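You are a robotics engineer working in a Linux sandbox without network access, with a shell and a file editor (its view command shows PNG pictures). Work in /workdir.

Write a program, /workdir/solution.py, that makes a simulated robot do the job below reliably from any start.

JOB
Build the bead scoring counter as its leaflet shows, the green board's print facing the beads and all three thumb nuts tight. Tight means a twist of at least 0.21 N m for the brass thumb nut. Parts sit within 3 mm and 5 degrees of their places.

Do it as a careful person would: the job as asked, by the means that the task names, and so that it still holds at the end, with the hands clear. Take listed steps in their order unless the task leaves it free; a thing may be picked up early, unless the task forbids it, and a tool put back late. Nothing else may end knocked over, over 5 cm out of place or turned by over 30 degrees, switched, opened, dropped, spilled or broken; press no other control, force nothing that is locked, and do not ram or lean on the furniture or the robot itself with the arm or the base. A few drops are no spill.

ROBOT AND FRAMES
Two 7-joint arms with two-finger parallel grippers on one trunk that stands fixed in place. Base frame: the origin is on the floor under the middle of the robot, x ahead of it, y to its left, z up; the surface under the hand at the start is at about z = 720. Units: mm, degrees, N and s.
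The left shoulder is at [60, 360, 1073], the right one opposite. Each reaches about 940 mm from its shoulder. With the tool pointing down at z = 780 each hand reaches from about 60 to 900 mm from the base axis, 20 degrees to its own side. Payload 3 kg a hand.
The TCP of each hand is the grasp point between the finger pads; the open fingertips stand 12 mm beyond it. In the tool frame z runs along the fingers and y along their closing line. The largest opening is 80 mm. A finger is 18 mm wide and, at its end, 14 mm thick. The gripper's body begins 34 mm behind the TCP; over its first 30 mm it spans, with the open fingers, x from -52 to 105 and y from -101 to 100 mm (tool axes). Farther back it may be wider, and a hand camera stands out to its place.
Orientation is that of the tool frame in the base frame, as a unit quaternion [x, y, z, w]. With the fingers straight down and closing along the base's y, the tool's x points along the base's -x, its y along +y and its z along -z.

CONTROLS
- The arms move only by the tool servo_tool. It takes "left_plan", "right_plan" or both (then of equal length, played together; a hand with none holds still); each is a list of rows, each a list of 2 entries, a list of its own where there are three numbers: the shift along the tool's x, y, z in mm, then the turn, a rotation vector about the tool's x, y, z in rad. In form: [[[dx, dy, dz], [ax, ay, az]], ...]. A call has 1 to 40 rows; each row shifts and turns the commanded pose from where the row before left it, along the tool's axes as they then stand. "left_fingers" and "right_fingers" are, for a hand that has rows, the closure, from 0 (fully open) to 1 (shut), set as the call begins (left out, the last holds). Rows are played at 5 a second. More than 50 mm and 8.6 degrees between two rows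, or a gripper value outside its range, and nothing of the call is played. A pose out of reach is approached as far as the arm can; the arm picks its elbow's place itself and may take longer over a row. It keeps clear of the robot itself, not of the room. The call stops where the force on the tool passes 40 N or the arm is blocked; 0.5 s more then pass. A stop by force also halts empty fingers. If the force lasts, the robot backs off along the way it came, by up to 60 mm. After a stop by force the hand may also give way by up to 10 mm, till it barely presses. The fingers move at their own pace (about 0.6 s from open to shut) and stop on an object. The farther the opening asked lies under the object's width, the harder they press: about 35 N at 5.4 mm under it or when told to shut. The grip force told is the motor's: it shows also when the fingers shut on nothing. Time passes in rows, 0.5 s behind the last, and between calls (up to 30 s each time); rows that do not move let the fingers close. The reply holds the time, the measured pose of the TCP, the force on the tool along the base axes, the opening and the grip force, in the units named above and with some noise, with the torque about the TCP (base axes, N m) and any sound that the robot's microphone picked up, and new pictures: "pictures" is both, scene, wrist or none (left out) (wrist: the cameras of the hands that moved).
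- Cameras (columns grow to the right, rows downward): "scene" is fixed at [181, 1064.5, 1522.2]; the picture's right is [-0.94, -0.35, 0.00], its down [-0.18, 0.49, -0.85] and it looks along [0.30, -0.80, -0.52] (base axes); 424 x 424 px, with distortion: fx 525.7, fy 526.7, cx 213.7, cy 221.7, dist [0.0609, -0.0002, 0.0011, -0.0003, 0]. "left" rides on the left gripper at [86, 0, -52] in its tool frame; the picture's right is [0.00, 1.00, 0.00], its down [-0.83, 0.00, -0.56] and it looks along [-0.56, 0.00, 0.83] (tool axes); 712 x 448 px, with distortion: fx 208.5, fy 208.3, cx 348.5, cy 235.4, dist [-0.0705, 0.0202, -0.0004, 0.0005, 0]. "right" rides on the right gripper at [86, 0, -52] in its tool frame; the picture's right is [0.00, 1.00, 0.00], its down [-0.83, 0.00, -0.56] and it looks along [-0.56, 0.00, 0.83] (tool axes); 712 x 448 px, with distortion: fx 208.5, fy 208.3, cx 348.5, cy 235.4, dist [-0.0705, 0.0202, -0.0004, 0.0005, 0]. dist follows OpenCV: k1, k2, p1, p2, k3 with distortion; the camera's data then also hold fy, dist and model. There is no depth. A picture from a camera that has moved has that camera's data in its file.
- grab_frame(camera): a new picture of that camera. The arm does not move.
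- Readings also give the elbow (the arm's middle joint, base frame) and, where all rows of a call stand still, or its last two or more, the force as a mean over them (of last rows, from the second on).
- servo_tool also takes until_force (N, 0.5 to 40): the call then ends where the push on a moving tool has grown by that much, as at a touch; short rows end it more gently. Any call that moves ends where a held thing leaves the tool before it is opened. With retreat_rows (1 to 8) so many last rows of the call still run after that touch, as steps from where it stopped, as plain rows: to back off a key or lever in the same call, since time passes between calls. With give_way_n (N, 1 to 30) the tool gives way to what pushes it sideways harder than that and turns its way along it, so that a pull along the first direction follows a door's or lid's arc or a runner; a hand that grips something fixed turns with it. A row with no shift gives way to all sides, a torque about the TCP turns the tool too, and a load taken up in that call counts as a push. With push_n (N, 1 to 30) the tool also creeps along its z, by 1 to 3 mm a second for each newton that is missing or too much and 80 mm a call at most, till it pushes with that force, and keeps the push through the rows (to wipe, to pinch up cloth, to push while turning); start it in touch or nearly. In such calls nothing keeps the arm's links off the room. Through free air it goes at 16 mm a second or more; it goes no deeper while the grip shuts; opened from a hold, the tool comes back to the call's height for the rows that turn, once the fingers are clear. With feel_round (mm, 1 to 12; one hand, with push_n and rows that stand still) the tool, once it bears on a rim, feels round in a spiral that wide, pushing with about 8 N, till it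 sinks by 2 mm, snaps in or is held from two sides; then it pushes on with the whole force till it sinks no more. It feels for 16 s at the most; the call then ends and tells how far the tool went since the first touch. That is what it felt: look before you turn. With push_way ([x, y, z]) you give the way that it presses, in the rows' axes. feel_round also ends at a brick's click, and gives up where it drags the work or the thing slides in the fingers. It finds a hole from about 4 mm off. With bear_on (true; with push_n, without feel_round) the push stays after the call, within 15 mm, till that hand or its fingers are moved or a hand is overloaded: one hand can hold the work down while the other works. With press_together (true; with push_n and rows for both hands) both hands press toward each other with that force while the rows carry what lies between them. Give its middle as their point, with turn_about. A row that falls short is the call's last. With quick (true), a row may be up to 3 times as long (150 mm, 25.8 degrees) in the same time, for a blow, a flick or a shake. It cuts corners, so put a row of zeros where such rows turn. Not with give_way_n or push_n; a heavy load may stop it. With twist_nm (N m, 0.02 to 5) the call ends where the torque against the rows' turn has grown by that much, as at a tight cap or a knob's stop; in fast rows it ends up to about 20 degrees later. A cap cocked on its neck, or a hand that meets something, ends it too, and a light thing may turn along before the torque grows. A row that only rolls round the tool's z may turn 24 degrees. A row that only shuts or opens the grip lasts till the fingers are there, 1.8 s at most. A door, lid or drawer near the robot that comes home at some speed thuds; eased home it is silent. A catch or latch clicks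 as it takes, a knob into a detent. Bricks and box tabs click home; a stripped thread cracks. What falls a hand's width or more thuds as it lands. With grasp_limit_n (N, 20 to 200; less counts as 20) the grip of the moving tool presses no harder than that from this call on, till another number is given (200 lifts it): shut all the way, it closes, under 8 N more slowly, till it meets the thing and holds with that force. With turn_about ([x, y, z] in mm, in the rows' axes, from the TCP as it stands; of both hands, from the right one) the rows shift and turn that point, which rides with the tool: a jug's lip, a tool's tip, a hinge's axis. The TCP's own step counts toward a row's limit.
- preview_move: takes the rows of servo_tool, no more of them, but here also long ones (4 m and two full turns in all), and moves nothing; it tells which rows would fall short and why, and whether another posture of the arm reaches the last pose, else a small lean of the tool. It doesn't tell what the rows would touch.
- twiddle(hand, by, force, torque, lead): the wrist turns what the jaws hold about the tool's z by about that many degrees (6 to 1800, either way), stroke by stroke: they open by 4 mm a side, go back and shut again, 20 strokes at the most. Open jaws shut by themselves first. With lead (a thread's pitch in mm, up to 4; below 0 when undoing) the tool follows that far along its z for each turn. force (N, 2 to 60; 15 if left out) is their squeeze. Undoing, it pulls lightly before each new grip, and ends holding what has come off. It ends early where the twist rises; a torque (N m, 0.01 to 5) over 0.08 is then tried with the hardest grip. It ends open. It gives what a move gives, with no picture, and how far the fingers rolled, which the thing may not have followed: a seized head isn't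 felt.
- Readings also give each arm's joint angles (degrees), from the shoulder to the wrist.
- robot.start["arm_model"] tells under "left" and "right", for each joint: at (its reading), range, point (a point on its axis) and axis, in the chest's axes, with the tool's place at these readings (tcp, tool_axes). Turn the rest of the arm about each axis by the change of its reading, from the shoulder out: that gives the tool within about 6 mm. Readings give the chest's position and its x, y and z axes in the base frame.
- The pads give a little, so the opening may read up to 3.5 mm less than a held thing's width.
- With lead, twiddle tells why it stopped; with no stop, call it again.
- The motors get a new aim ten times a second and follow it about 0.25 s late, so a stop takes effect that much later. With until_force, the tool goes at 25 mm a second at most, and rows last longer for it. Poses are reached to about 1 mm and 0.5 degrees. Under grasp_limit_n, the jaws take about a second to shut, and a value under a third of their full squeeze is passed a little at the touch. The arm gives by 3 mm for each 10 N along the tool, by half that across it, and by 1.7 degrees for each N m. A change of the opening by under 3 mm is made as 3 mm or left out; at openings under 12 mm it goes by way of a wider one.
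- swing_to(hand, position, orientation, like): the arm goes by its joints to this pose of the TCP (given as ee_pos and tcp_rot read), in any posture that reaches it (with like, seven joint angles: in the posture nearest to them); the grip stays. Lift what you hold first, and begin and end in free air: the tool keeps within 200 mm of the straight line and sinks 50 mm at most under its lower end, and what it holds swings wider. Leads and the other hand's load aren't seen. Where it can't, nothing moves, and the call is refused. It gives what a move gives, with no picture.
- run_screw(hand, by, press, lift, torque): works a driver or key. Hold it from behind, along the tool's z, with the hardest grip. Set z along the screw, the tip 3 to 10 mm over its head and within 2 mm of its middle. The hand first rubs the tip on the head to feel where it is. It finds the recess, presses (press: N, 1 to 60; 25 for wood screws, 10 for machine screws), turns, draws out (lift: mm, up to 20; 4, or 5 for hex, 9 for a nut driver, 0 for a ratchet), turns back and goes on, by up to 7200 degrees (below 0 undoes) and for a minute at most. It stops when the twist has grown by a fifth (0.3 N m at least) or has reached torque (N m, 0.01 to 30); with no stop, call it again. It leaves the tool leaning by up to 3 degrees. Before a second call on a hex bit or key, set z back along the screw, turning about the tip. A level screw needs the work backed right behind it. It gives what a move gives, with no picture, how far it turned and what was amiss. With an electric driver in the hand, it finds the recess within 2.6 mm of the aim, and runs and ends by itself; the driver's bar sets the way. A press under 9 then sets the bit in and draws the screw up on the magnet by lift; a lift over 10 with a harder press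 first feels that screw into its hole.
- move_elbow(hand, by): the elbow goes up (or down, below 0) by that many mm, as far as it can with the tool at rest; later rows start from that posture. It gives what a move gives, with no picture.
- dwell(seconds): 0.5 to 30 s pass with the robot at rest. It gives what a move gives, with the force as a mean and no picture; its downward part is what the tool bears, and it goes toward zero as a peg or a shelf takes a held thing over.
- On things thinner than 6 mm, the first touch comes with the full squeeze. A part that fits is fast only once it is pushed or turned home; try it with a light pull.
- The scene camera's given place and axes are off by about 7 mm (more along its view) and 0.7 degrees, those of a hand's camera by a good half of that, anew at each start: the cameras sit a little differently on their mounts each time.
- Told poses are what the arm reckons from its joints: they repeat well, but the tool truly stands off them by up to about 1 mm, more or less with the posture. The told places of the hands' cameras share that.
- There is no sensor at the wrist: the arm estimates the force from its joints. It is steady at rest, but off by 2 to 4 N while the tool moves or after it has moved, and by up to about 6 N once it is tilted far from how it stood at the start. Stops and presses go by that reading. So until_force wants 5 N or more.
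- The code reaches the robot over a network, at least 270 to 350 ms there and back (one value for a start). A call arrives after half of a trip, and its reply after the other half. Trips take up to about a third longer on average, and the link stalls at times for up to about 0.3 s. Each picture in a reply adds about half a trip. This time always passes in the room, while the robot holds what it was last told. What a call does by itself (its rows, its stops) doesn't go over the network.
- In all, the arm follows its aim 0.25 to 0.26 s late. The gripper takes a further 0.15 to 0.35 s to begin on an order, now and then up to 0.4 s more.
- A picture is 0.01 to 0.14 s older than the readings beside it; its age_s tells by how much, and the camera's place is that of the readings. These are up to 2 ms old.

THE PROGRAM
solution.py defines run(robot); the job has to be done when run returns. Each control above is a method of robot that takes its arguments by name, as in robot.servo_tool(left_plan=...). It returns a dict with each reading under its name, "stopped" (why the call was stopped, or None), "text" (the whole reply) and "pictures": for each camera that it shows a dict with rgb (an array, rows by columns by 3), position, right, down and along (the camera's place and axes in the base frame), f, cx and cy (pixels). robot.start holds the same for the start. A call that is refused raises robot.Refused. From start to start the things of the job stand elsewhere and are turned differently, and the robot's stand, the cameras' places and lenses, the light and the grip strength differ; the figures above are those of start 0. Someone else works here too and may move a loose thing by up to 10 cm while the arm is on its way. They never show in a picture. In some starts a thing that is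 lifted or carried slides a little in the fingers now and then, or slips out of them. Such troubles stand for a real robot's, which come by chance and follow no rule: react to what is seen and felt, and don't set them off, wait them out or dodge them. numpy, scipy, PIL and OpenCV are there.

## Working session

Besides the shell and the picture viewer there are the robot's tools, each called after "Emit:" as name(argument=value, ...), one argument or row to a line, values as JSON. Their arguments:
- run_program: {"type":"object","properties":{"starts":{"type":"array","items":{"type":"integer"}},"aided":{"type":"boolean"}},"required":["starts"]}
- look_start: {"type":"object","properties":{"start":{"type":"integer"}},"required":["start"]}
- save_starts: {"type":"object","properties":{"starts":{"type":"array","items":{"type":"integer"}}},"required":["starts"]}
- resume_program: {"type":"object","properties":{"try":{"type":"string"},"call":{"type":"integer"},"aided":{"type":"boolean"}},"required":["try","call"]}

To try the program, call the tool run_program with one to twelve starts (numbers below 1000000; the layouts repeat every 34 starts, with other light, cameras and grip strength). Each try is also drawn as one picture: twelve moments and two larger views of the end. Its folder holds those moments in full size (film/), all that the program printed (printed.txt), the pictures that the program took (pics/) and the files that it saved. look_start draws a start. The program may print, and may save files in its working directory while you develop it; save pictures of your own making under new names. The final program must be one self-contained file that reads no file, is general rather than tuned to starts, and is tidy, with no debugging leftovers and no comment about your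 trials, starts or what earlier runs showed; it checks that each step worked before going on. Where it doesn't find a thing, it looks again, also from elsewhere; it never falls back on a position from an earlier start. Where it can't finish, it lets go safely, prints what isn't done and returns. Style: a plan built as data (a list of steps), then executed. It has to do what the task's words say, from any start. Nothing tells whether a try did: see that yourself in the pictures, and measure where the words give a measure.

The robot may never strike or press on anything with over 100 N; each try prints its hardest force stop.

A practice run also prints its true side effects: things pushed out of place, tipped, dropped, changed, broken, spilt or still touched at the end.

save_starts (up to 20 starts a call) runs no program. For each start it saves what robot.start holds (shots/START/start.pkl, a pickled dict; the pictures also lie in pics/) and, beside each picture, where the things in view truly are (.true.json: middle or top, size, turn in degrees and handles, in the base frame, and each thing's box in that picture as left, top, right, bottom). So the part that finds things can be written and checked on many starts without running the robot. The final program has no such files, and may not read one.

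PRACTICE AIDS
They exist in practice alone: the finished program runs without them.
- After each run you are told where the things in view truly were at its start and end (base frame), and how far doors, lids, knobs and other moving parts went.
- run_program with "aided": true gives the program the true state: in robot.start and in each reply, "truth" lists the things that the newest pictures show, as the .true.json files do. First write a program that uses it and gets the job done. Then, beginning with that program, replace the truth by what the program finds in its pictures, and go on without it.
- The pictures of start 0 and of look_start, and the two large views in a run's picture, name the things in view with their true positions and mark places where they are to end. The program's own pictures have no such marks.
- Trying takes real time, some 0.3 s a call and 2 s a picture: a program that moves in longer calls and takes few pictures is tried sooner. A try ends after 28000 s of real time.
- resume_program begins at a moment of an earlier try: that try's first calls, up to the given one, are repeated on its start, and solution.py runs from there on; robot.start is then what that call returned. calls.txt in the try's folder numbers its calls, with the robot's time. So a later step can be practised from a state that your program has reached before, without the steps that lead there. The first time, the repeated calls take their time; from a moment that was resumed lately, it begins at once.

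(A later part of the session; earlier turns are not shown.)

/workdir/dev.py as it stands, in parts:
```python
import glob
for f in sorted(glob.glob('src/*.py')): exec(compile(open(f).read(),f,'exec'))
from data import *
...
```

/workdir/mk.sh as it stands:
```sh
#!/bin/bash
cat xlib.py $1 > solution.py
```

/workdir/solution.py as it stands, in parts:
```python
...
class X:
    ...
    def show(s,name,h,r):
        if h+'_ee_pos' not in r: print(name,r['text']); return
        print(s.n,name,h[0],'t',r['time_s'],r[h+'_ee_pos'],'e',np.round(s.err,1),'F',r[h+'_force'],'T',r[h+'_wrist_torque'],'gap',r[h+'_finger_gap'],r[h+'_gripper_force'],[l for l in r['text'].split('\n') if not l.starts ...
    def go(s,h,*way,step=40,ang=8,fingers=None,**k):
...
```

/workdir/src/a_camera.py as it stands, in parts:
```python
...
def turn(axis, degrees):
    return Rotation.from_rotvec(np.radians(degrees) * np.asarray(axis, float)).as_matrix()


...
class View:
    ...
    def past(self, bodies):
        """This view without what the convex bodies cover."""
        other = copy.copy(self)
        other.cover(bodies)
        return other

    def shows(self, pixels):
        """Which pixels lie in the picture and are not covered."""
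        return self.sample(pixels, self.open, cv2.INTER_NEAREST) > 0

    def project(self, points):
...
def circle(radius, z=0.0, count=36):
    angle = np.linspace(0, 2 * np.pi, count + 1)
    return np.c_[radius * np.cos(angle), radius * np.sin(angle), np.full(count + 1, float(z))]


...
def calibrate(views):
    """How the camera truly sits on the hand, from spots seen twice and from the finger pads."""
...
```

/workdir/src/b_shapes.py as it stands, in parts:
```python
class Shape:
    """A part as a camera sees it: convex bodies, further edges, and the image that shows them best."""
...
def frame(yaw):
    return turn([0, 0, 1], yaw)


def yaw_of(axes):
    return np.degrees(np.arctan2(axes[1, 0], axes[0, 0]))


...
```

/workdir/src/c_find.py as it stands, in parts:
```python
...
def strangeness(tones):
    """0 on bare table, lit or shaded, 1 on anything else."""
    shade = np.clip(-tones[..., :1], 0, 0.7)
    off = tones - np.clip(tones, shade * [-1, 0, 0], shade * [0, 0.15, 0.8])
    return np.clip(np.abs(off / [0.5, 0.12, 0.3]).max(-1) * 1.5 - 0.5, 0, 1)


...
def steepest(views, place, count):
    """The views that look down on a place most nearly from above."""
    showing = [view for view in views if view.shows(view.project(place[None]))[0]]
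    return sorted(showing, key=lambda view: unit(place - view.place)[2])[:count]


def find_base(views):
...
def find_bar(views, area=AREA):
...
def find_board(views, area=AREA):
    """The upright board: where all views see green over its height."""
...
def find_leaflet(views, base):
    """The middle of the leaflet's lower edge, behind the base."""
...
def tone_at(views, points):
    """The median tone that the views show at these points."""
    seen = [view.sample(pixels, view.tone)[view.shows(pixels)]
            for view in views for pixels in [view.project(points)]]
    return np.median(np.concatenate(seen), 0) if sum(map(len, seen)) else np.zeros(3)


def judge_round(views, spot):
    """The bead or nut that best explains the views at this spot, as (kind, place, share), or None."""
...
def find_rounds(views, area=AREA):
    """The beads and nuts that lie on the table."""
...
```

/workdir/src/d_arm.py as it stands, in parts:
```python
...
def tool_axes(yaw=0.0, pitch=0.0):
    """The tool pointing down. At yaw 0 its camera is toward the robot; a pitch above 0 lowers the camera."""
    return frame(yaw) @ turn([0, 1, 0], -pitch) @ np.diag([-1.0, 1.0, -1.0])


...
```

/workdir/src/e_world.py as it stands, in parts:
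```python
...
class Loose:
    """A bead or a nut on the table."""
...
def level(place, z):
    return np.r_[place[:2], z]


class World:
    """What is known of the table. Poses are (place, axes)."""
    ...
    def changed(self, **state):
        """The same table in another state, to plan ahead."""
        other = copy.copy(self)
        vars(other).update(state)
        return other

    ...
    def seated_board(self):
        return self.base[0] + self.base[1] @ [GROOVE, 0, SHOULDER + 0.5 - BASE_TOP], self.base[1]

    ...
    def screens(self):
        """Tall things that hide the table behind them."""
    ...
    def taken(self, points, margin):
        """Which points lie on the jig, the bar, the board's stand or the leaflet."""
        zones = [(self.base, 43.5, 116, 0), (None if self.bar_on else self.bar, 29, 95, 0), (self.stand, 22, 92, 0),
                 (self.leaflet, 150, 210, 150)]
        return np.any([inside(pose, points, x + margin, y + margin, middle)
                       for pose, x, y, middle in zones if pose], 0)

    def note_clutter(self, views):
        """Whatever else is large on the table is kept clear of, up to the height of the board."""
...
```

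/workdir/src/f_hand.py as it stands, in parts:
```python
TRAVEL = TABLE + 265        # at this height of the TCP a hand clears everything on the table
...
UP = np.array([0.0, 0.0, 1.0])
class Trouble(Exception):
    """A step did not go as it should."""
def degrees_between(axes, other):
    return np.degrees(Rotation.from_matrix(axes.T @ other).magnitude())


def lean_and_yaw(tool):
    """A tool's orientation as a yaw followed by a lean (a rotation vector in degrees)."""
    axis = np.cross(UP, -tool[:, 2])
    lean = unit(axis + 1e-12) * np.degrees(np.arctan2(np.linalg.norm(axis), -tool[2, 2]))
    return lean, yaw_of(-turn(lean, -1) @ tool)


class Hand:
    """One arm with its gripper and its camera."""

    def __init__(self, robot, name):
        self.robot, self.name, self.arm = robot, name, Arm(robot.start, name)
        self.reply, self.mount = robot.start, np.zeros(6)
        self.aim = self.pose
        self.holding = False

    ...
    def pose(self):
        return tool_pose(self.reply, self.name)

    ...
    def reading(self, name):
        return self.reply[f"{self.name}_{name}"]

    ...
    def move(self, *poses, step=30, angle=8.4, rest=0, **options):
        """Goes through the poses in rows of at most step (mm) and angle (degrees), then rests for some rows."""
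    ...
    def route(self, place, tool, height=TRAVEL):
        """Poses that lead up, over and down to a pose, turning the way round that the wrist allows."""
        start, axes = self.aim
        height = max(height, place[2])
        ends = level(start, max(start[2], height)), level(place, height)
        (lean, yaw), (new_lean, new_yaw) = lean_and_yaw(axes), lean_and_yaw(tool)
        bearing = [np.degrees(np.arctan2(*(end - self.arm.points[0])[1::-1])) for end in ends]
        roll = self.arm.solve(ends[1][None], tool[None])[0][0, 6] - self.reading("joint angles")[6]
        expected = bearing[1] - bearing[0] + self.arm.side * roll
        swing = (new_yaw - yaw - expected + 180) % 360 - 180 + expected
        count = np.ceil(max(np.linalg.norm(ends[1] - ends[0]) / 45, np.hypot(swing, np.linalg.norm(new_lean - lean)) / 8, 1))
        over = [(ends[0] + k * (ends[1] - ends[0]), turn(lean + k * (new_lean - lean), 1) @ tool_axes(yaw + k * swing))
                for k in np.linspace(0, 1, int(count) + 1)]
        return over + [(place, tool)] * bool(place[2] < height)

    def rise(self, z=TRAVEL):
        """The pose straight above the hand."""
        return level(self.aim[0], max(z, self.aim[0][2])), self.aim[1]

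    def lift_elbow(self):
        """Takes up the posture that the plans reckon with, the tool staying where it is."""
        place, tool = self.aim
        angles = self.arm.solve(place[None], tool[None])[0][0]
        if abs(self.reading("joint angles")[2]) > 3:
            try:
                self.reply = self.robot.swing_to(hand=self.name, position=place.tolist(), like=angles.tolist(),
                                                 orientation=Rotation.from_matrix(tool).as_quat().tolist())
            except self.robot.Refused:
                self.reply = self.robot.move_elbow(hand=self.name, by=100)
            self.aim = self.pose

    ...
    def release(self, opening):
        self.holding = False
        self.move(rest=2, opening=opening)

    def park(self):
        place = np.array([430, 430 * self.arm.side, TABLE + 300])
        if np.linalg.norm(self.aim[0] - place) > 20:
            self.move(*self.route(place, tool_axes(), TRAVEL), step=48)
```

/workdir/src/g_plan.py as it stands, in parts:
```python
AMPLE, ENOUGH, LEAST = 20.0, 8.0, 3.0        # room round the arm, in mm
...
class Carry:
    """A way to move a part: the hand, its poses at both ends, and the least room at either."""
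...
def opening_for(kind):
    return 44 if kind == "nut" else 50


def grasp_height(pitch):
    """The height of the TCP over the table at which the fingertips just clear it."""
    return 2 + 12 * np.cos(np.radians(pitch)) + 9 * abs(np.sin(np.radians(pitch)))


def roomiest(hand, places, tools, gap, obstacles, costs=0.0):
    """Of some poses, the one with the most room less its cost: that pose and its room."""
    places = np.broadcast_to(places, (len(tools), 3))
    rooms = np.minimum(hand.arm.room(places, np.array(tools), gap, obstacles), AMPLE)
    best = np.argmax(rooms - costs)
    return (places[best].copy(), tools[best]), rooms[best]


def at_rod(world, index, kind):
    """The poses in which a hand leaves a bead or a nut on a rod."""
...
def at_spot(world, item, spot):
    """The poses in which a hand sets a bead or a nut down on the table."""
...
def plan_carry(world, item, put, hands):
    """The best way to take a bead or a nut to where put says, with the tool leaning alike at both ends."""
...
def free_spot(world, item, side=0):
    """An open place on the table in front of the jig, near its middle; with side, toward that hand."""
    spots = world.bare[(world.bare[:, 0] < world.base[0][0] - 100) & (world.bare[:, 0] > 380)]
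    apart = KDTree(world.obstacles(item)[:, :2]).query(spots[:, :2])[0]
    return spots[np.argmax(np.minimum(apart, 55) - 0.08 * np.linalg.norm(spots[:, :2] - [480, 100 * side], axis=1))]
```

```bash
cd /workdir && sed -i 's/^PITCHES = .*/PITCHES = (0, -10, 10, -20, -30, 20, -40, -50, -5, 5, -15, 15, -25, -35, -45)/' src/g_plan.py && cat > src/h_job.py <<'E'


PARTS = {"white": 4, "yellow": 4, "red": 4, "black": 3, "nut": 3}
HOME_ROD = {"white": 0, "yellow": 1, "red": 2}
# Where each hand looks from at first: x, y toward its own side, height over the table, yaw to that side, pitch.
SURVEY = [(500, 220, 300, 0, -15), (730, 220, 280, 0, -10), (690, 100, 270, 60, 0), (690, 100, 270, -60, 0),
          (690, 100, 270, -130, 0), (600, 0, 265, -20, 20), (540, 30, 280, 0, -15)]
SECOND_SURVEY = [(450, 330, 300, -40, 0), (450, 0, 270, 0, -25), (730, 150, 270, -170, 0), (730, 330, 270, -150, 0)]
# Offsets that are tried in turn where a part lands on a tip instead of going over it.
SEARCH = [(0, 0), (1, 0), (-1, 0), (0.5, 0.9), (-0.5, -0.9), (-0.5, 0.9), (0.5, -0.9), (2, 0), (-2, 0),
          (1.5, 0.9), (-1.5, -0.9), (-1.5, 0.9), (1.5, -0.9), (0, 1.8), (0, -1.8)]
IN_PADS = np.array([0.3, 3, 1.5, 4, 0, 0.2])        # how a part can lie between the pads, its x across them
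TIGHT = 0.38                                        # N m, with a reserve for the error of the reading


def carried(pose, before, after):
    """Where a pose goes when it rides along from one pose to another."""
    spin = after[1] @ before[1].T
    return after[0] + spin @ (pose[0] - before[0]), spin @ pose[1]


def square(centre, reach):
    return centre[0] - reach, centre[0] + reach, centre[1] - reach, centre[1] + reach


class Job:
    """The steps of the job. Each one can be begun again after a Trouble."""

    def __init__(self, robot):
        self.robot, self.world = robot, World()
        self.hands = [Hand(robot, name) for name in SIDE]
        self.left, self.right = self.hands
        self.wanted = dict(PARTS)
        self.calibrated = False

    # Looking

    def use(self, hand):
        """Gives this hand the table to itself."""
        self.hands.sort(key=lambda other: other is not hand)
        if not self.hands[1].holding:
            self.hands[1].park()
        return hand

    def look_round(self, places):
        views = []
        for hand in list(self.hands):
            side, own = self.use(hand).arm.side, []
            for x, y, z, yaw, pitch in places:
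                own.append(hand.view(*hand.route(np.array([x, side * y, TABLE + z]), tool_axes(side * yaw, pitch)),
                                     opening=80, step=48))
            if not self.calibrated:
                hand.mount = calibrate(own)
            views += own
        self.calibrated = True
        return views

    def unscreened(self, views):
        return [view.past(self.world.screens()) for view in views]

    def note_rounds(self, views, area=AREA):
        """Brings the beads and nuts in an area up to date."""
        world, views = self.world, self.unscreened(views)
        unseen = list(world.loose)
        for kind, place, share in find_rounds(views, area):
            known = [item for item in unseen if np.linalg.norm(item.place[:2] - place[:2]) < 15]
            if known:
                unseen.remove(known[0])
                if np.linalg.norm(known[0].place[:2] - place[:2]) > 4 and share > 0.6:
                    known[0].kind, known[0].place = kind, place
            elif share > 0.55 and not world.taken(place, 0):
                world.loose.append(Loose(kind, place))
        for item in unseen:
            face = level(item.place, TABLE + 15) + circle(10)
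            near = [view for view in steepest(views, item.place, 3) if view.shows(view.project(face)).all()]
            if (near and area[0] < item.place[0] < area[1] and area[2] < item.place[1] < area[3]
                    and strangeness(tone_at(near, face)) < 0.2 and not judge_round(near, item.place)):
                world.loose.remove(item)

    def note_board(self, board):
        self.world.board, self.world.stand = board, (level(board[0], TABLE + 20), frame(yaw_of(board[1])))

    def survey(self):
        world, views = self.world, self.look_round(SURVEY)
        world.base, board = find_base(views), find_board(views)
        if not (world.base and board):
            raise Trouble("the frame or the board is not to be seen")
        self.note_board(board)
        world.bar, world.leaflet = find_bar(self.unscreened(views)), find_leaflet(self.unscreened(views), world.base)
        if not world.leaflet:
            raise Trouble("the leaflet is not to be seen")
        world.note_clutter(self.unscreened(views))
        self.note_rounds(views)

    def of_kind(self, kind):
        """The beads or nuts of a kind; where none is known, they are searched for."""
        for places in (None, SECOND_SURVEY, SURVEY):
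            if places:
                self.note_rounds(self.look_round(places))
            items = [item for item in self.world.loose if item.kind == kind]
            if items:
                return items
        raise Trouble(f"no {kind} is to be seen")

    # Beads and nuts

    def pick(self, item, carry):
        """Takes a bead or a nut. Gives its pose and the tool's at that moment."""
        world, hand, opening = self.world, self.use(carry.hand), opening_for(item.kind)
        (place, tool), kind = carry.pick, item.kind
        view = hand.view(*hand.route(level(place, TRAVEL), tool), opening=opening, step=48)
        self.note_rounds([view], square(place, 140))
        place, obstacles = level(item.place, place[2]), world.obstacles(item)
        if item not in world.loose or roomiest(hand, place, [tool], opening, obstacles)[1] < min(carry.room - 2, ENOUGH):
            raise Trouble("things have been moved")
        if hand.arm.room(place[None], tool[None], opening, obstacles, hand.reading("joint angles")[2])[0] < AMPLE:
            hand.lift_elbow()
        found = judge_round([hand.view((place + 55 * UP, tool))], place)
        if not found:
            world.loose.remove(item)
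            raise Trouble("it is not there")
        item.kind, item.place = found[:2]
        if item.kind != kind or np.linalg.norm(item.place[:2] - place[:2]) > max(4, carry.room / 2):
            raise Trouble("it is not as it seemed")
        self.descend(hand, level(item.place, place[2]), tool)
        hand.grip(*((27, 31) if kind == "nut" else (32.5, 37)))
        world.loose.remove(item)
        return (level(hand.pose[0], item.place[2]), frame(lean_and_yaw(tool)[1] + 90)), hand.pose

    def descend(self, hand, place, tool, slack=2.5):
        hand.move((place, tool), step=5, until_force=8)
        if hand.pose[0][2] > place[2] + slack:
            raise Trouble("the hand has met something")

    def set_down(self, hand, item, pose):
        """Leaves the bead or nut in the hand on the table."""
        place, tool = pose
        hand.move(*hand.route(level(place, TRAVEL), tool), step=40)
        hand.move((place + 20 * UP, tool), step=20)
        hand.move((place - UP, tool), step=2, until_force=6)
        hand.release(opening_for(item.kind))
        item.place = level(hand.pose[0], item.place[2])
        self.world.loose.append(item)
        self.note_rounds([hand.view(hand.rise())], square(place, 60))

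    def plan_shift(self, world, item, hands):
        side = hands[0].arm.side if len(hands) == 1 else 0
        return plan_carry(world, item, at_spot(world, item, free_spot(world, item, side)), hands)

    def shift(self, item, carry):
        self.pick(item, carry)
        self.set_down(carry.hand, item, carry.put)

    def awkward(self):
        """The beads and nuts that no hand could take once the parts before them are on the frame."""
        later = {False: self.world.changed(stacks=[4, 4, 4]),
                 True: self.world.changed(stacks=[5, 5, 5], board_in=True, bar_on=True)}
        return [item for item in self.world.loose for world in [later[item.kind == "nut"]]
                if plan_carry(world, item, at_rod(world, HOME_ROD.get(item.kind, 1), item.kind), self.hands).room < ENOUGH
                and self.plan_shift(world, item, self.hands).room < ENOUGH]

    def clear_awkward(self):
        """Brings such parts into the open; for those behind the rods, one hand holds the frame away."""
        world, items = self.world, self.awkward()
        while items:
            holder = [hand for hand in self.hands if hand.holding]
            free = [hand for hand in self.hands if not hand.holding]
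            carry, item = max(((self.plan_shift(world, item, free), item) for item in items), key=lambda e: e[0].worth)
            if carry.room >= (LEAST if holder else ENOUGH):
                self.shift(item, carry)
                items = [other for other in items if other is not item and other in world.loose]
            elif holder:
                self.return_frame(holder[0])
            else:
                away = world.changed(frame_out=True)
                best = max((self.plan_shift(away, item, [hand]) for item in items for hand in free), key=lambda c: c.worth)
                if best.room < max(LEAST, carry.room + 2):
                    break
                self.take_frame(self.left if best.hand is self.right else self.right)
        for hand in [hand for hand in self.hands if hand.holding]:
            self.return_frame(hand)

    def take_frame(self, hand):
        world = self.world
        tools = [tool_axes(yaw, pitch) for pitch in (0, -10, -20) for yaw in (0, 180, 90, 270)]
        (place, tool), room = roomiest(self.use(hand), world.rod(1, SHOULDER + 1), tools, 30,
                                       world.obstacles(0, 1, 2), 0.3 * np.arange(len(tools)))
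        if room < LEAST:
            raise Trouble("the frame is out of reach")
        view = hand.view(*hand.route(level(place, TIP + 20), tool), opening=30, step=40)
        base = self.sight_tips([view])
        self.descend(hand, level(base[0], place[2]), tool)
        hand.grip(6, 11)
        self.frame_grip = world.base, hand.pose
        world.frame_out = True
        hand.move(hand.rise(place[2] + 20), step=2)
        hand.move(hand.rise(), (np.array([430, 330 * hand.arm.side, TRAVEL]), tool), step=20)

    def return_frame(self, hand):
        world, (base, (place, tool)) = self.world, self.frame_grip
        self.use(hand).move((level(place, TRAVEL), tool), step=20)
        corner = world.base[0] + world.base[1] @ [29, 95, -20]
        for x, y in SEARCH[:7]:
            view = hand.view((place + 25 * UP, tool), step=10)
            held = self.sight_frame(view, carried(base, (place, tool), hand.pose))
            seated = carried(hand.pose, held, world.base)
            self.ease_in(hand, seated, corner + [x, y, 0], [
                ((-3, -3, 17), (-1.4, 4.5, 0)), ((-3, -3, 9), (-1.4, 4.5, 0)), ((2, 2, 9), (-1.4, 4.5, 0)),
                ((1.5, 1.5, 9), (0, 0, 0)), ((0, 0, -3), (0, 0, 0))])
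            if hand.pose[0][2] < seated[0][2] + 4:
                break
            hand.move(hand.rise(place[2] + 25), step=4)
        else:
            raise Trouble("the frame does not go back into the jig")
        hand.release(30)
        world.frame_out = False
        world.base = fit([hand.view(hand.rise(TIP + 20))], BASE, *world.base, [1, 1, 0, 0, 0, 0.3])[:2]

    def sight_frame(self, view, expected):
        """The pose of the frame as it hangs from the fingers."""
        drop = np.array([0, 0, SHOULDER - BASE_TOP])
        place, axes, share = fit([view], Shape([], [line - drop for line in FRAME.lines]),
                                 expected[0] + expected[1] @ drop, expected[1], [0.4, 0.4, 1.5, 2, 2, 2], (8, 4, 2, 1.2))
        return (place - axes @ drop, axes) if share > 0.4 else expected

    def ease_in(self, hand, seated, corner, stages):
        """Sets a part into a snug seat corner first. Each stage is a shift of that corner and a tilt about it."""
        axes = self.world.base[1]
        for shift, tilt in stages:
            hand.move(carried(seated, (corner, np.eye(3)), (corner + axes @ shift, turn(axes @ tilt, 1))),
                      step=1.2, angle=0.5, until_force=10)

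    def sight_tips(self, views):
        """The pose of the frame that the tips of its rods show."""
        place, axes, share = fit(views, TIPS, *self.world.base, [1.5, 1.5, 0.7, 0, 0, 0.2], (5, 3, 1.5, 1.2))
        return (place, axes) if share > 0.35 else self.world.base

    def put_over_tips(self, hand, shape, grip, hover, index, top, slack, stride):
        """Lowers a held part over the tips till its origin is at the height top, or within slack of it."""
        held, at = grip
        for x, y in SEARCH:
            view = hand.view(hover, step=20)
            at, held = hand.pose, carried(held, at, hand.pose)
            *held, share = fit([view], shape, *held, IN_PADS, (6, 4, 2, 1.2))
            if share < 0.35:
                raise Trouble("it has turned in the fingers")
            base = self.sight_tips([view.past([held[0] + body @ held[1].T for body in shape.bodies])])
            axes = frame(yaw_of(held[1]))
            if shape is BAR:
                axes = base[1] @ frame(180 * (held[1][:, 0] @ base[1][:, 0] < 0))
            elif degrees_between(axes, held[1]) < 4:
                axes = held[1]
            place, tool = carried(at, held, (level(base[0] + base[1] @ HOLES[index], top) + [stride * x, stride * y, 0], axes))
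            hand.move((level(place, hover[0][2] - 4), tool), rest=1, step=15)
            hand.move((place, tool), step=3, until_force=6)
            if hand.pose[0][2] < place[2] + slack:
                return
            hand.move(hand.rise(hover[0][2]), step=8)
        raise Trouble("it does not go over the tip")

    def bring(self, kind, index):
        """Takes a bead or a nut and lowers it onto a rod. Gives the hand, which still holds it."""
        world = self.world
        for _ in range(2):
            put, carry = at_rod(world, index, kind), Carry()
            for other in self.of_kind(kind):
                if carry.worth < AMPLE:
                    option = plan_carry(world, other, put, self.hands)
                    if option.worth > carry.worth or not carry.hand:
                        carry, item = option, other
            if carry.room >= ENOUGH:
                break
            detour, other = max(((self.plan_shift(world, other, self.hands), other) for other in self.of_kind(kind)),
                                key=lambda entry: entry[0].worth)
            if detour.room < max(LEAST, carry.room + 2):
                break
            self.shift(other, detour)
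            carry = Carry()
        if carry.room < LEAST:
            raise Trouble(f"no hand gets at the {kind}")
        grip, hand = self.pick(item, carry), carry.hand
        hover = level(carry.put[0], grip[1][0][2] + TIP + 10 - TABLE), carry.put[1]
        try:
            hand.move(*hand.route(level(hover[0], TRAVEL), hover[1]), step=40)
            if kind == "nut":
                self.put_over_tips(hand, NUT, grip, hover, index, TIP + 2, 6, 0.9)
            else:
                self.put_over_tips(hand, BEAD, grip, hover, index, SHOULDER - 1, 5, 1.8)
        except Trouble:
            if hand.holding:
                self.set_down(hand, item, at_spot(world, item, free_spot(world, item))(hand, pitch_of(hover[1]))[0])
            raise
        return hand

    def thread_bead(self, colour, index):
        hand = self.bring(colour, index)
        hand.release(44)
        self.world.stacks[index] += 1
        view = hand.view(hand.rise())

    # The board

    def fit_board(self):
        world, hand = self.world, self.use(self.right)
        place = level(world.board[0] - 150 * world.stand[1][:, 0], TRAVEL)
        view = hand.view(*hand.route(place, tool_axes(yaw_of(world.board[1]), 10)), opening=80, step=48)
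        *board, share = fit([view], BOARD, *world.board, [4, 4, 1, 0, 1, 2], (8, 4, 2))
        if share < 0.3:
            board = find_board(self.look_round(SURVEY))
            if not board:
                raise Trouble("the board is not to be seen")
        self.note_board(board)
        options = list(itertools.product((2, -2, -5, -8), (31, -31), (-90, 90)))
        axes = world.stand[1]
        places = [level(board[0], TABLE + 164) + y * axes[:, 1] for _, y, _ in options]
        tools = [axes @ turn([0, 1, 0], lean) @ tool_axes(yaw) for lean, _, yaw in options]
        (place, tool), room = roomiest(hand, places, tools, 30, world.obstacles("board"), 0.3 * np.arange(len(options)))
        if room < LEAST:
            raise Trouble("the board is out of reach")
        view = hand.view(*hand.route(place - 50 * tool[:, 2], tool), opening=30, step=40)
        self.descend(hand, place, tool)
        hand.grip(2, 6)
        up = -tool[:, 2]
        end = np.sign((place - board[0]) @ axes[:, 1])
        held = (hand.pose[0] - up - 31 * end * axes[:, 1], np.c_[np.cross(axes[:, 1], up), axes[:, 1], up])
        at, world.board = hand.pose, None
        hand.move((place + 25 * up, tool), step=3)
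        goal = world.seated_board()
        seated = carried(at, held, goal)
        high = TIP + BOARD_HEIGHT + 15
        hand.move((place + 60 * up, tool), (level(place - [60, 0, 0], high), tool), step=20)
        hand.move(*hand.route(level(seated[0] + 12 * goal[1][:, 0], high), seated[1]), step=25)
        watch = level(world.base[0] + world.base[1] @ [-130, 170, 0], TABLE + 210), tool_axes(-48, 28)
        self.left.move(*self.left.route(*watch), opening=80, step=48)
        corner = goal[0] + goal[1] @ [0, end * BOARD_HALF, -BOARD_HEIGHT]
        tilted, upright = (-3 * end, 4, 0), (-3 * end, 0, 0)
        for x, y in SEARCH[:7]:
            hand.move((seated[0] + 25 * UP + 6 * goal[1][:, 0], seated[1]), step=10)
            at, held = hand.pose, carried(held, at, hand.pose)
            held = self.sight_board(held)
            seated = carried(at, held, goal)
            self.ease_in(hand, seated, corner + [x, 0, y], [
                ((1, -8 * end, 20), tilted), ((-2, -8 * end, 17), tilted), ((-2, -8 * end, 11.3), tilted),
                ((3, -8 * end, 11.3), tilted), ((1, -8 * end, 10), upright), ((0, 2 * end, 10), upright),
                ((0, 2 * end, 10), (0, 0, 0)), ((0, 0, -3), (0, 0, 0))])
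            now = self.sight_board(carried(held, at, hand.pose))
            print("board", now[0] - goal[0], degrees_between(now[1], goal[1]), hand.pose[0] - seated[0])
            if hand.pose[0][2] < seated[0][2] + 4:
                break
            hand.move(hand.rise(seated[0][2] + 25), step=4)
        else:
            raise Trouble("the board does not go into the groove")
        hand.release(20)
        world.board_in = True
        hand.move(hand.rise())
        self.sight_board(goal)

    def sight_board(self, expected):
        view = self.left.view().past([self.world.rod(k, BASE_TOP) + np.r_[circle(19), circle(19, 101)] for k in range(3)])
        place, axes, share = fit([view], BOARD, *expected, [0.3, 6, 4, 4, 0, 0], (8, 4, 2, 1.5))
        print("sight", place - expected[0], np.degrees(Rotation.from_matrix(axes @ expected[1].T).as_rotvec()), share)
        return (place, axes) if share > 0.3 else expected

    # The bar

    def fit_bar(self):
        world = self.world
        if not world.bar:
            world.bar = find_bar(self.unscreened(self.look_round(SURVEY)))
            if not world.bar:
                raise Trouble("the bar is not to be seen")
        carry, obstacles = Carry(), world.obstacles("bar")
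        for rank, hand in enumerate(self.hands):
            for pitch in (0, -10, 10, -20, -30):
                start, room = roomiest(hand, level(world.bar[0], TABLE + grasp_height(pitch)),
                                       [world.bar[1] @ tool_axes(yaw, pitch) for yaw in (90, -90)], 74, obstacles)
                end, end_room = roomiest(hand, world.rod(1, SHOULDER + grasp_height(pitch)),
                                         [world.base[1] @ tool_axes(yaw, pitch) for yaw in (90, -90)], 70,
                                         world.obstacles("bar", "board", 1))
                room = min(room, end_room)
                if room - 0.3 * abs(pitch) - rank > carry.worth:
                    carry = Carry(hand, start, end, room, room - 0.3 * abs(pitch) - rank)
        if carry.room < LEAST:
            raise Trouble("no hand gets at the bar")
        hand, (place, tool) = self.use(carry.hand), carry.pick
        view = hand.view(*hand.route(level(place, TRAVEL), tool), opening=74, step=48)
        before, world.bar = world.bar, find_bar(self.unscreened([view]), square(place, 230))
        if not world.bar or np.linalg.norm(world.bar[0] - before[0]) > 8:
            raise Trouble("the bar has been moved")
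        hand.lift_elbow()
        *bar, share = fit([hand.view((place + 70 * UP, tool))], BAR, *world.bar, SLIDE_AND_TURN, (6, 4, 2, 1.2))
        if share < 0.5:
            raise Trouble("the bar has been moved")
        across = (yaw_of(bar[1]) - lean_and_yaw(tool)[1]) % 180 - 90
        self.descend(hand, level(bar[0], place[2]), frame(across) @ tool)
        hand.grip(55, 60.5)
        grip = (level(hand.pose[0], bar[0][2]), frame(lean_and_yaw(hand.pose[1])[1] + 90)), hand.pose
        world.bar = None
        hover = level(carry.put[0] - 60 * world.base[1][:, 0], place[2] + TIP + 10 - TABLE), carry.put[1]
        hand.move(*hand.route(level(hover[0], TRAVEL), hover[1]), step=25)
        self.put_over_tips(hand, BAR, grip, hover, 1, SHOULDER + BAR_HEIGHT - 3, 6, 0.9)
        hand.release(70)
        world.bar_on = True
        hand.view(hand.rise())

    # The nuts

    def fit_nut(self, index):
        hand = self.bring("nut", index)
        lowest = SHOULDER + BAR_HEIGHT + grasp_height(0)
        for stroke in range(14):
            forward = hand.roll_left(1)
            stopped = hand.roll(forward, twist_nm=0.25)
            print("stroke", forward, stopped, hand.reply["stopped"], hand.reading("wrist_torque"), hand.reading("force"), hand.gap, hand.pose[0])
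            if stopped:
                for _ in range(10):
                    if hand.roll_left(1) < 5:
                        break
                    hand.roll(4, rest=2)
                    print("  fine", hand.reading("wrist_torque"), hand.gap)
                    if hand.reading("wrist_torque")[2] > 0.5:
                        hand.release(40)
                        hand.view(hand.rise())
                        return
            hand.release(40)
            hand.roll(-hand.roll_left(-1))
            hand.move((level(hand.aim[0], max(lowest, hand.aim[0][2] - 0.8 * forward / 360)), hand.aim[1]))
            hand.grip(27, 31)
        raise Trouble("the nut does not draw tight")

    def finish(self):
        for hand in self.hands:
            hand.park()
        hand, base = self.use(self.right), self.world.base
        hand.view(*hand.route(level(base[0] - 130 * base[1][:, 0], TABLE + 200), tool_axes(0, 30)), opening=80, step=40)
        hand.park()

    def recover(self):
        """Takes the hands up out of the way."""
        for hand in self.hands:
            if not hand.holding:
                hand.move(opening=max(hand.gap, 30), rest=1)
                hand.move(hand.rise(), step=15)
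E
python - <<'E'
s=open('src/f_hand.py').read()
s=s.replace('''class Hand:''','''def pitch_of(tool):
    return -np.degrees(np.arcsin(tool[2, 0]))


class Hand:''')
s=s.replace('''    def lift_elbow(self):''','''    def roll_left(self, way):
        """How many degrees the wrist can still roll: clockwise from above for way 1, the other way for -1."""
        sign = -way * self.arm.side
        return sign * (self.arm.range[6, int(sign > 0)] - self.reading("joint angles")[6]) - 12

    def roll(self, degrees, **options):
        count = int(abs(degrees) // 20) + 1
        poses = [(self.aim[0], self.aim[1] @ frame(degrees * (k + 1) / count)) for k in range(count)]
        return self.move(*poses, angle=21, **options)

    def lift_elbow(self):''')
open('src/f_hand.py','w').write(s)
E
cat > src/z_run.py <<'E'


@dataclass
class Step:
    name: str
    action: object
    arguments: tuple = ()
    tries: int = 8


RODS = ("left", "middle", "right")
PLAN = [
    Step("find the parts", Job.survey, tries=3),
    Step("bring awkward parts into the open", Job.clear_awkward),
    *[Step(f"{colour} bead {count + 1} on the {RODS[index]} rod", Job.thread_bead, (colour, index))
      for colour, index in HOME_ROD.items() for count in range(PARTS[colour])],
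    *[Step(f"black bead on the {rod} rod", Job.thread_bead, ("black", index)) for index, rod in enumerate(RODS)],
    Step("board in the groove", Job.fit_board),
    Step("bar on the rods", Job.fit_bar),
    *[Step(f"nut tight on the {rod} rod", Job.fit_nut, (index,)) for index, rod in enumerate(RODS)],
    Step("check the counter", Job.finish, tries=2),
]


def attempt(job, step):
    for _ in range(step.tries):
        try:
            step.action(job, *step.arguments)
            return True
        except Trouble as trouble:
            print(f"{step.name}: {trouble}")
            job.recover()
    return False


def run(robot):
    job = Job(robot)
    for number, step in enumerate(PLAN):
        if not attempt(job, step):
            print("Not done:", "; ".join(rest.name for rest in PLAN[number:]))
            return
    print("The counter is built.")
E
cat > devfoot.py <<'E'


# ---- development only ----
import pickle, sys, time, base64, traceback
np.set_printoptions(precision=2, suppress=True, linewidth=200)
class Spy:
    def __init__(s, robot):
        s.r, s.start, s.Refused, s.log, s.n, s.t = robot, robot.start, robot.Refused, [], 0, 0
    def __getattr__(s, name):
        def call(**k):
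            r = getattr(s.r, name)(**k); s.n += 1; s.t = r.get('time_s', s.t)
            f, st = sys._getframe(1), []
            while f and f.f_code.co_name not in ('run', 'attempt'): st.append(f.f_code.co_name); f = f.f_back
            d = {a: b for a, b in r.items() if a not in ('pictures', 'truth')}
            d['pictures'] = {h: {a: b for a, b in c.items() if a != 'rgb'} for h, c in (r.get('pictures') or {}).items()}
            d['jpg'] = {h: cv2.imencode('.png', np.asarray(c['rgb'])[..., ::-1])[1] for h, c in (r.get('pictures') or {}).items()}
            s.log.append(dict(n=s.n, name=name, stack=st[::-1], args={a: (len(b) if a.endswith('plan') else b) for a, b in k.items()}, reply=d, step=s.step))
            return r
        return call
def dump(job):
    return pickle.dumps(dict(world=dict(vars(job.world), loose=[(i.kind, i.place) for i in job.world.loose]),
        hands={h.name: (h.mount, h.aim, h.holding) for h in job.hands}, order=job.hands[0].name,
        job={k: v for k, v in vars(job).items() if k not in ('world', 'hands', 'left', 'right', 'robot')}))
def load(job, blob):
    d = pickle.loads(blob); vars(job.world).update(d['world']); job.world.loose = [Loose(*i) for i in d['world']['loose']]
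    for h in job.hands: h.mount, h.aim, h.holding = d['hands'][h.name]
    job.hands.sort(key=lambda h: h.name != d['order']); vars(job).update(d['job'])
RESUME = None
_attempt, _run, _Job = attempt, run, Job
def attempt(job, step):
    spy = job.robot; k = PLAN.index(step)
    if RESUME and k < RESUME[0] or k in SKIP: return True
    if RESUME and k == RESUME[0]: load(job, base64.b64decode(RESUME[1]))
    spy.step = k; spy.states[k] = (spy.n, dump(job)); print(f'## {k} {step.name} call {spy.n} t {spy.t}')
    return _attempt(job, step)
SKIP = ()
def run(robot):
    spy = Spy(robot); spy.states = {}; spy.step = -1
    if RESUME: spy.start = dict(pickle.loads(base64.b64decode(RESUME[2])), **{k: v for k, v in robot.start.items() if k != 'arm_model' and 'ee_pos' not in k and 'tcp_rot' not in k}); spy.now = robot.start
    try: _run(spy)
    except Exception: traceback.print_exc(file=sys.stdout)
    pickle.dump(dict(log=spy.log, states=spy.states, start={k: v for k, v in spy.start.items() if k not in ('pictures', 'truth')}), open('log.pkl', 'wb'))
if True:
    _init = Hand.__init__
    def __init(self, robot, name):
        _init(self, robot, name)
        if RESUME: self.reply = robot.now
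    Hand.__init__ = __init
E
cat > mkdev.py <<'E'
import sys,glob,pickle,base64
s=''.join(open(f).read() for f in sorted(glob.glob('src/*.py')));foot=open('devfoot.py').read()
for a in sys.argv[1:]:
    if a.startswith('skip='): foot=foot.replace('SKIP = ()','SKIP = '+a[5:])
    elif a.startswith('add='): foot+=open(a[4:]).read()
    else:
        run,k=a.split(':');d=pickle.load(open(glob.glob(f'runs/{run}*/log.pkl')[0],'rb'));n,blob=d['states'][int(k)]
        foot=foot.replace('RESUME = None','RESUME = '+repr((int(k),base64.b64encode(blob),base64.b64encode(pickle.dumps(d['start'])))));print('resume at call',n)
open('solution.py','w').write(s+foot);compile(s+foot,'solution.py','exec')
E
python mkdev.py && python -c "
import numpy as np
exec(open('solution.py').read())
print(pitch_of(tool_axes(30,-20)),lean_and_yaw(tool_axes(30,-20)),lean_and_yaw(tool_axes(130,0)))"
```

```text
-19.999999999999996 (array([-10.  ,  17.32,   0.  ]), np.float64(29.9999999999289)) (array([0., 0., 0.]), np.float64(130.0))
```

Emit:
run_program(
  starts=[3,0],
)

```text
start 3: the program ran to its end; ended at 59 s after 17 calls; force stops 0; side effects: none; picture: runs/017_start3/film.png
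truly, at the start (base frame, mm): white score bead middle [617.0, 92.0, 730.0], turned 2.0 degrees; white score bead middle [465.0, -179.0, 730.0], turned 6.0 degrees; white score bead middle [683.0, -117.0, 730.0], turned 36.0 degrees; white score bead middle [358.0, -100.0, 730.0], turned -118.0 degrees; black score bead middle [700.0, -37.0, 730.0], turned -128.0 degrees; yellow score bead middle [766.0, -89.0, 730.0], turned -173.0 degrees; yellow score bead middle [333.0, -194.0, 730.0], turned 92.0 degrees; yellow score bead middle [337.0, 135.0, 730.0], turned -126.0 degrees; yellow score bead middle [689.0, 224.0, 730.0], turned 85.0 degrees; black score bead middle [616.0, 160.0, 730.0], turned 178.0 degrees; red score bead middle [799.0, 145.0, 730.0], turned -98.0 degrees; red score bead middle [359.0, 56.0, 730.0], turned -65.0 degrees; red score bead middle [415.0, -289.0, 730.0], turned 175.0 degrees; red score bead middle [703.0, 55.0, 730.0], turned -104.0 degrees; black score bead middle [427.0, 6.0, 730.0], turned -48.0 degrees; green back board middle [772.0, -312.0, 803.0], turned -80.0 degrees
truly, at the end (base frame, mm): white score bead middle [617.0, 92.0, 730.0], turned 2.0 degrees; white score bead middle [465.0, -179.0, 730.0], turned 6.0 degrees; white score bead middle [683.0, -117.0, 730.0], turned 36.0 degrees; white score bead middle [358.0, -100.0, 730.0], turned -118.0 degrees; black score bead middle [700.0, -37.0, 730.0], turned -128.0 degrees; yellow score bead middle [766.0, -89.0, 730.0], turned -173.0 degrees; yellow score bead middle [333.0, -194.0, 730.0], turned 92.0 degrees; yellow score bead middle [337.0, 135.0, 730.0], turned -126.0 degrees; yellow score bead middle [689.0, 224.0, 730.0], turned 85.0 degrees; black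 score bead middle [616.0, 160.0, 730.0], turned 178.0 degrees; red score bead middle [799.0, 145.0, 730.0], turned -98.0 degrees; red score bead middle [359.0, 56.0, 730.0], turned -65.0 degrees; red score bead middle [415.0, -289.0, 730.0], turned 175.0 degrees; red score bead middle [703.0, 55.0, 730.0], turned -104.0 degrees; black score bead middle [427.0, 6.0, 730.0], turned -48.0 degrees; green back board middle [772.0, -312.0, 803.0], turned -80.0 degrees
## 0 find the parts call 0 t 0
find the parts: the frame or the board is not to be seen
Traceback (most recent call last):
  File "solution.py", line 1419, in attempt
    step.action(job, *step.arguments)
    ~~~~~~~~~~~^^^^^^^^^^^^^^^^^^^^^^
  File "solution.py", line 1035, in survey
    raise Trouble("the frame or the board is not to be seen")
<run_path>.Trouble: the frame or the board is not to be seen

During handling of the above exception, another exception occurred:

Traceback (most recent call last):
  File "solution.py", line 1473, in run
    try: _run(spy)
         ~~~~^^^^^
  File "solution.py", line 1430, in run
    if not attempt(job, step):
           ~~~~~~~^^^^^^^^^^^
  File "solution.py", line 1468, in attempt
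    return _attempt(job, step)
  File "solution.py", line 1423, in attempt
    job.recover()
    ~~~~~~~~~~~^^
  File "solution.py", line 1390, in recover
    hand.move(opening=max(hand.gap, 30), rest=1)
    ~~~~~~~~~^^^^^^^^^^^^^^^^^^^^^^^^^^^^^^^^^^^
  File "solution.py", line 800, in move
    return self.play(rows + [STILL] * rest, **options)
           ~~~~~~~~~^^^^^^^^^^^^^^^^^^^^^^^^^^^^^^^^^^
  File "solution.py", line 769, in play
    self.reply = self.robot.servo_tool(pictures="wrist" if look and first + 40 >= len(rows) else "none",
                 ~~~~~~~~~~~~~~~~~~~~~^^^^^^^^^^^^^^^^^^^^^^^^^^^^^^^^^^^^^^^^^^^^^^^^^^^^^^^^^^^^^^^^^^
  File "solution.py", line 1444, in call
    r = getattr(s.r, name)(**k); s.n += 1; s.t = r.get('time_s', s.t)
Refused: -0.0012499999999999734 is not a number from 0 to 1

start 0: the program ran to its end; ended at 1192 s after 387 calls; force stops 0; side effects: none; picture: runs/017_start0/film.png
truly, at the start (base frame, mm): white score bead middle [602.0, 223.0, 730.0], turned 18.0 degrees; white score bead middle [438.0, 64.0, 730.0], turned -150.0 degrees; white score bead middle [780.0, 88.0, 730.0], turned -118.0 degrees; white score bead middle [750.0, 1.0, 730.0], turned -81.0 degrees; black score bead middle [548.0, 147.0, 730.0], turned -44.0 degrees; yellow score bead middle [571.0, -113.0, 730.0], turned 28.0 degrees; yellow score bead middle [722.0, -75.0, 730.0], turned -163.0 degrees; yellow score bead middle [485.0, 161.0, 730.0], turned -172.0 degrees; yellow score bead middle [668.0, 239.0, 730.0], turned 15.0 degrees; black score bead middle [539.0, -8.0, 730.0], turned 22.0 degrees; red score bead middle [858.0, 298.0, 730.0], turned -164.0 degrees; red score bead middle [777.0, 193.0, 730.0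], turned -141.0 degrees; red score bead middle [448.0, -163.0, 730.0], turned -84.0 degrees; red score bead middle [668.0, 162.0, 730.0], turned 43.0 degrees; black score bead middle [785.0, 317.0, 730.0], turned 65.0 degrees; green back board middle [773.0, -231.0, 803.0], turned -89.0 degrees
truly, at the end (base frame, mm): white score bead middle [649.0, 74.0, 750.0], turned -3.0 degrees; white score bead middle [649.0, 74.0, 770.0], turned -146.0 degrees; white score bead middle [650.0, 74.0, 810.0], turned -135.0 degrees; white score bead middle [649.0, 75.0, 790.0], turned 109.0 degrees; black score bead middle [649.0, 75.0, 830.0], turned -15.0 degrees; yellow score bead middle [650.0, 13.0, 790.0], turned 28.0 degrees; yellow score bead middle [649.0, 13.0, 810.0], turned -153.0 degrees; yellow score bead middle [650.0, 12.0, 770.0], turned -171.0 degrees; yellow score bead middle [650.0, 13.0, 750.0], turned 15.0 degrees; black score bead middle [649.0, -49.0, 830.0], turned -5.0 degrees; red score bead middle [649.0, -49.0, 750.0], turned -25.0 degrees; red score bead middle [649.0, -50.0, 790.0], turned 179.0 degrees; red score bead middle [649.0, -50.0, 770.0], turned -83.0 degrees; red score bead middle [650.0, -50.0, 810.0], turned 173.0 degrees; black score bead middle [649.0, 13.0, 830.0], turned 66.0 degrees; green back board middle [670.0, 13.0, 804.0], turned -90.0 degrees
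## 0 find the parts call 0 t 0
## 1 bring awkward parts into the open call 16 t 55.6
## 2 white bead 1 on the left rod call 61 t 233.0
## 3 white bead 2 on the left rod call 71 t 260.1
## 4 white bead 3 on the left rod call 81 t 288.1
## 5 white bead 4 on the left rod call 91 t 315.9
## 6 yellow bead 1 on the middle rod call 101 t 342.7
## 7 yellow bead 2 on the middle rod call 111 t 368.9
## 8 yellow bead 3 on the middle rod call 121 t 395.4
## 9 yellow bead 4 on the middle rod call 131 t 421.3
## 10 red bead 1 on the right rod call 141 t 449.6
## 11 red bead 2 on the right rod call 151 t 483.1
## 12 red bead 3 on the right rod call 161 t 510.1
## 13 red bead 4 on the right rod call 171 t 537.2
## 14 black bead on the left rod call 181 t 566.0
## 15 black bead on the middle rod call 191 t 592.4
## 16 black bead on the right rod call 201 t 620.9
## 17 board in the groove call 211 t 646.5
sight [-0.   -2.98 -2.1 ] [ 0.37  0.   -0.  ] 0.49758654832839966
sight [ 0.    0.41 -1.7 ] [-1.71  0.01 -0.  ] 0.5470102429389954
board [ 0.25  0.75 -3.78] 1.6985042918996835 [ 0.28  0.34 -2.07]
sight [-0.01 -4.13 -4.19] [-0.2  0.   0. ] 0.7083337306976318
## 18 bar on the rods call 234 t 707.9
bar on the rods: the bar has been moved
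bar on the rods: the bar has been moved
bar on the rods: the bar has been moved
bar on the rods: the bar has been moved
bar on the rods: the bar has been moved
bar on the rods: the bar has been moved
bar on the rods: the bar has been moved
bar on the rods: the bar has been moved
Not done: bar on the rods; nut tight on the left rod; nut tight on the middle rod; nut tight on the right rod; check the counter
```

```bash
cd /workdir && ls && wc -l src/*.py
```

```text
ba0.py
cal.pkl
data.py
dev.py
devfoot.py
e1.py
e10.py
e11.py
e12.py
e13.py
e13b.py
e14.py
e2.py
e3.py
e4.py
e5.py
e6.py
e7.py
e8.py
e9.py
fk.py
found.pkl
geo.py
m0r.npy
mk.sh
mkdev.py
mont.py
mounts.pkl
pics
pr.sh
probes.txt
runs
sh.py
shots
solution.py
src
start0
t1.py
t10.py
t11.py
t12.py
t13.py
t14.py
t15.py
t16.py
t17.py
t18.py
t19.py
t2.py
t3.py
t4.py
t5.py
t6.py
t7.py
t8.py
t9.py
v
xlib.py
  230 src/a_camera.py
   95 src/b_shapes.py
  180 src/c_find.py
  117 src/d_arm.py
   94 src/e_world.py
  149 src/f_hand.py
   83 src/g_plan.py
  443 src/h_job.py
   42 src/z_run.py
 1433 total
```

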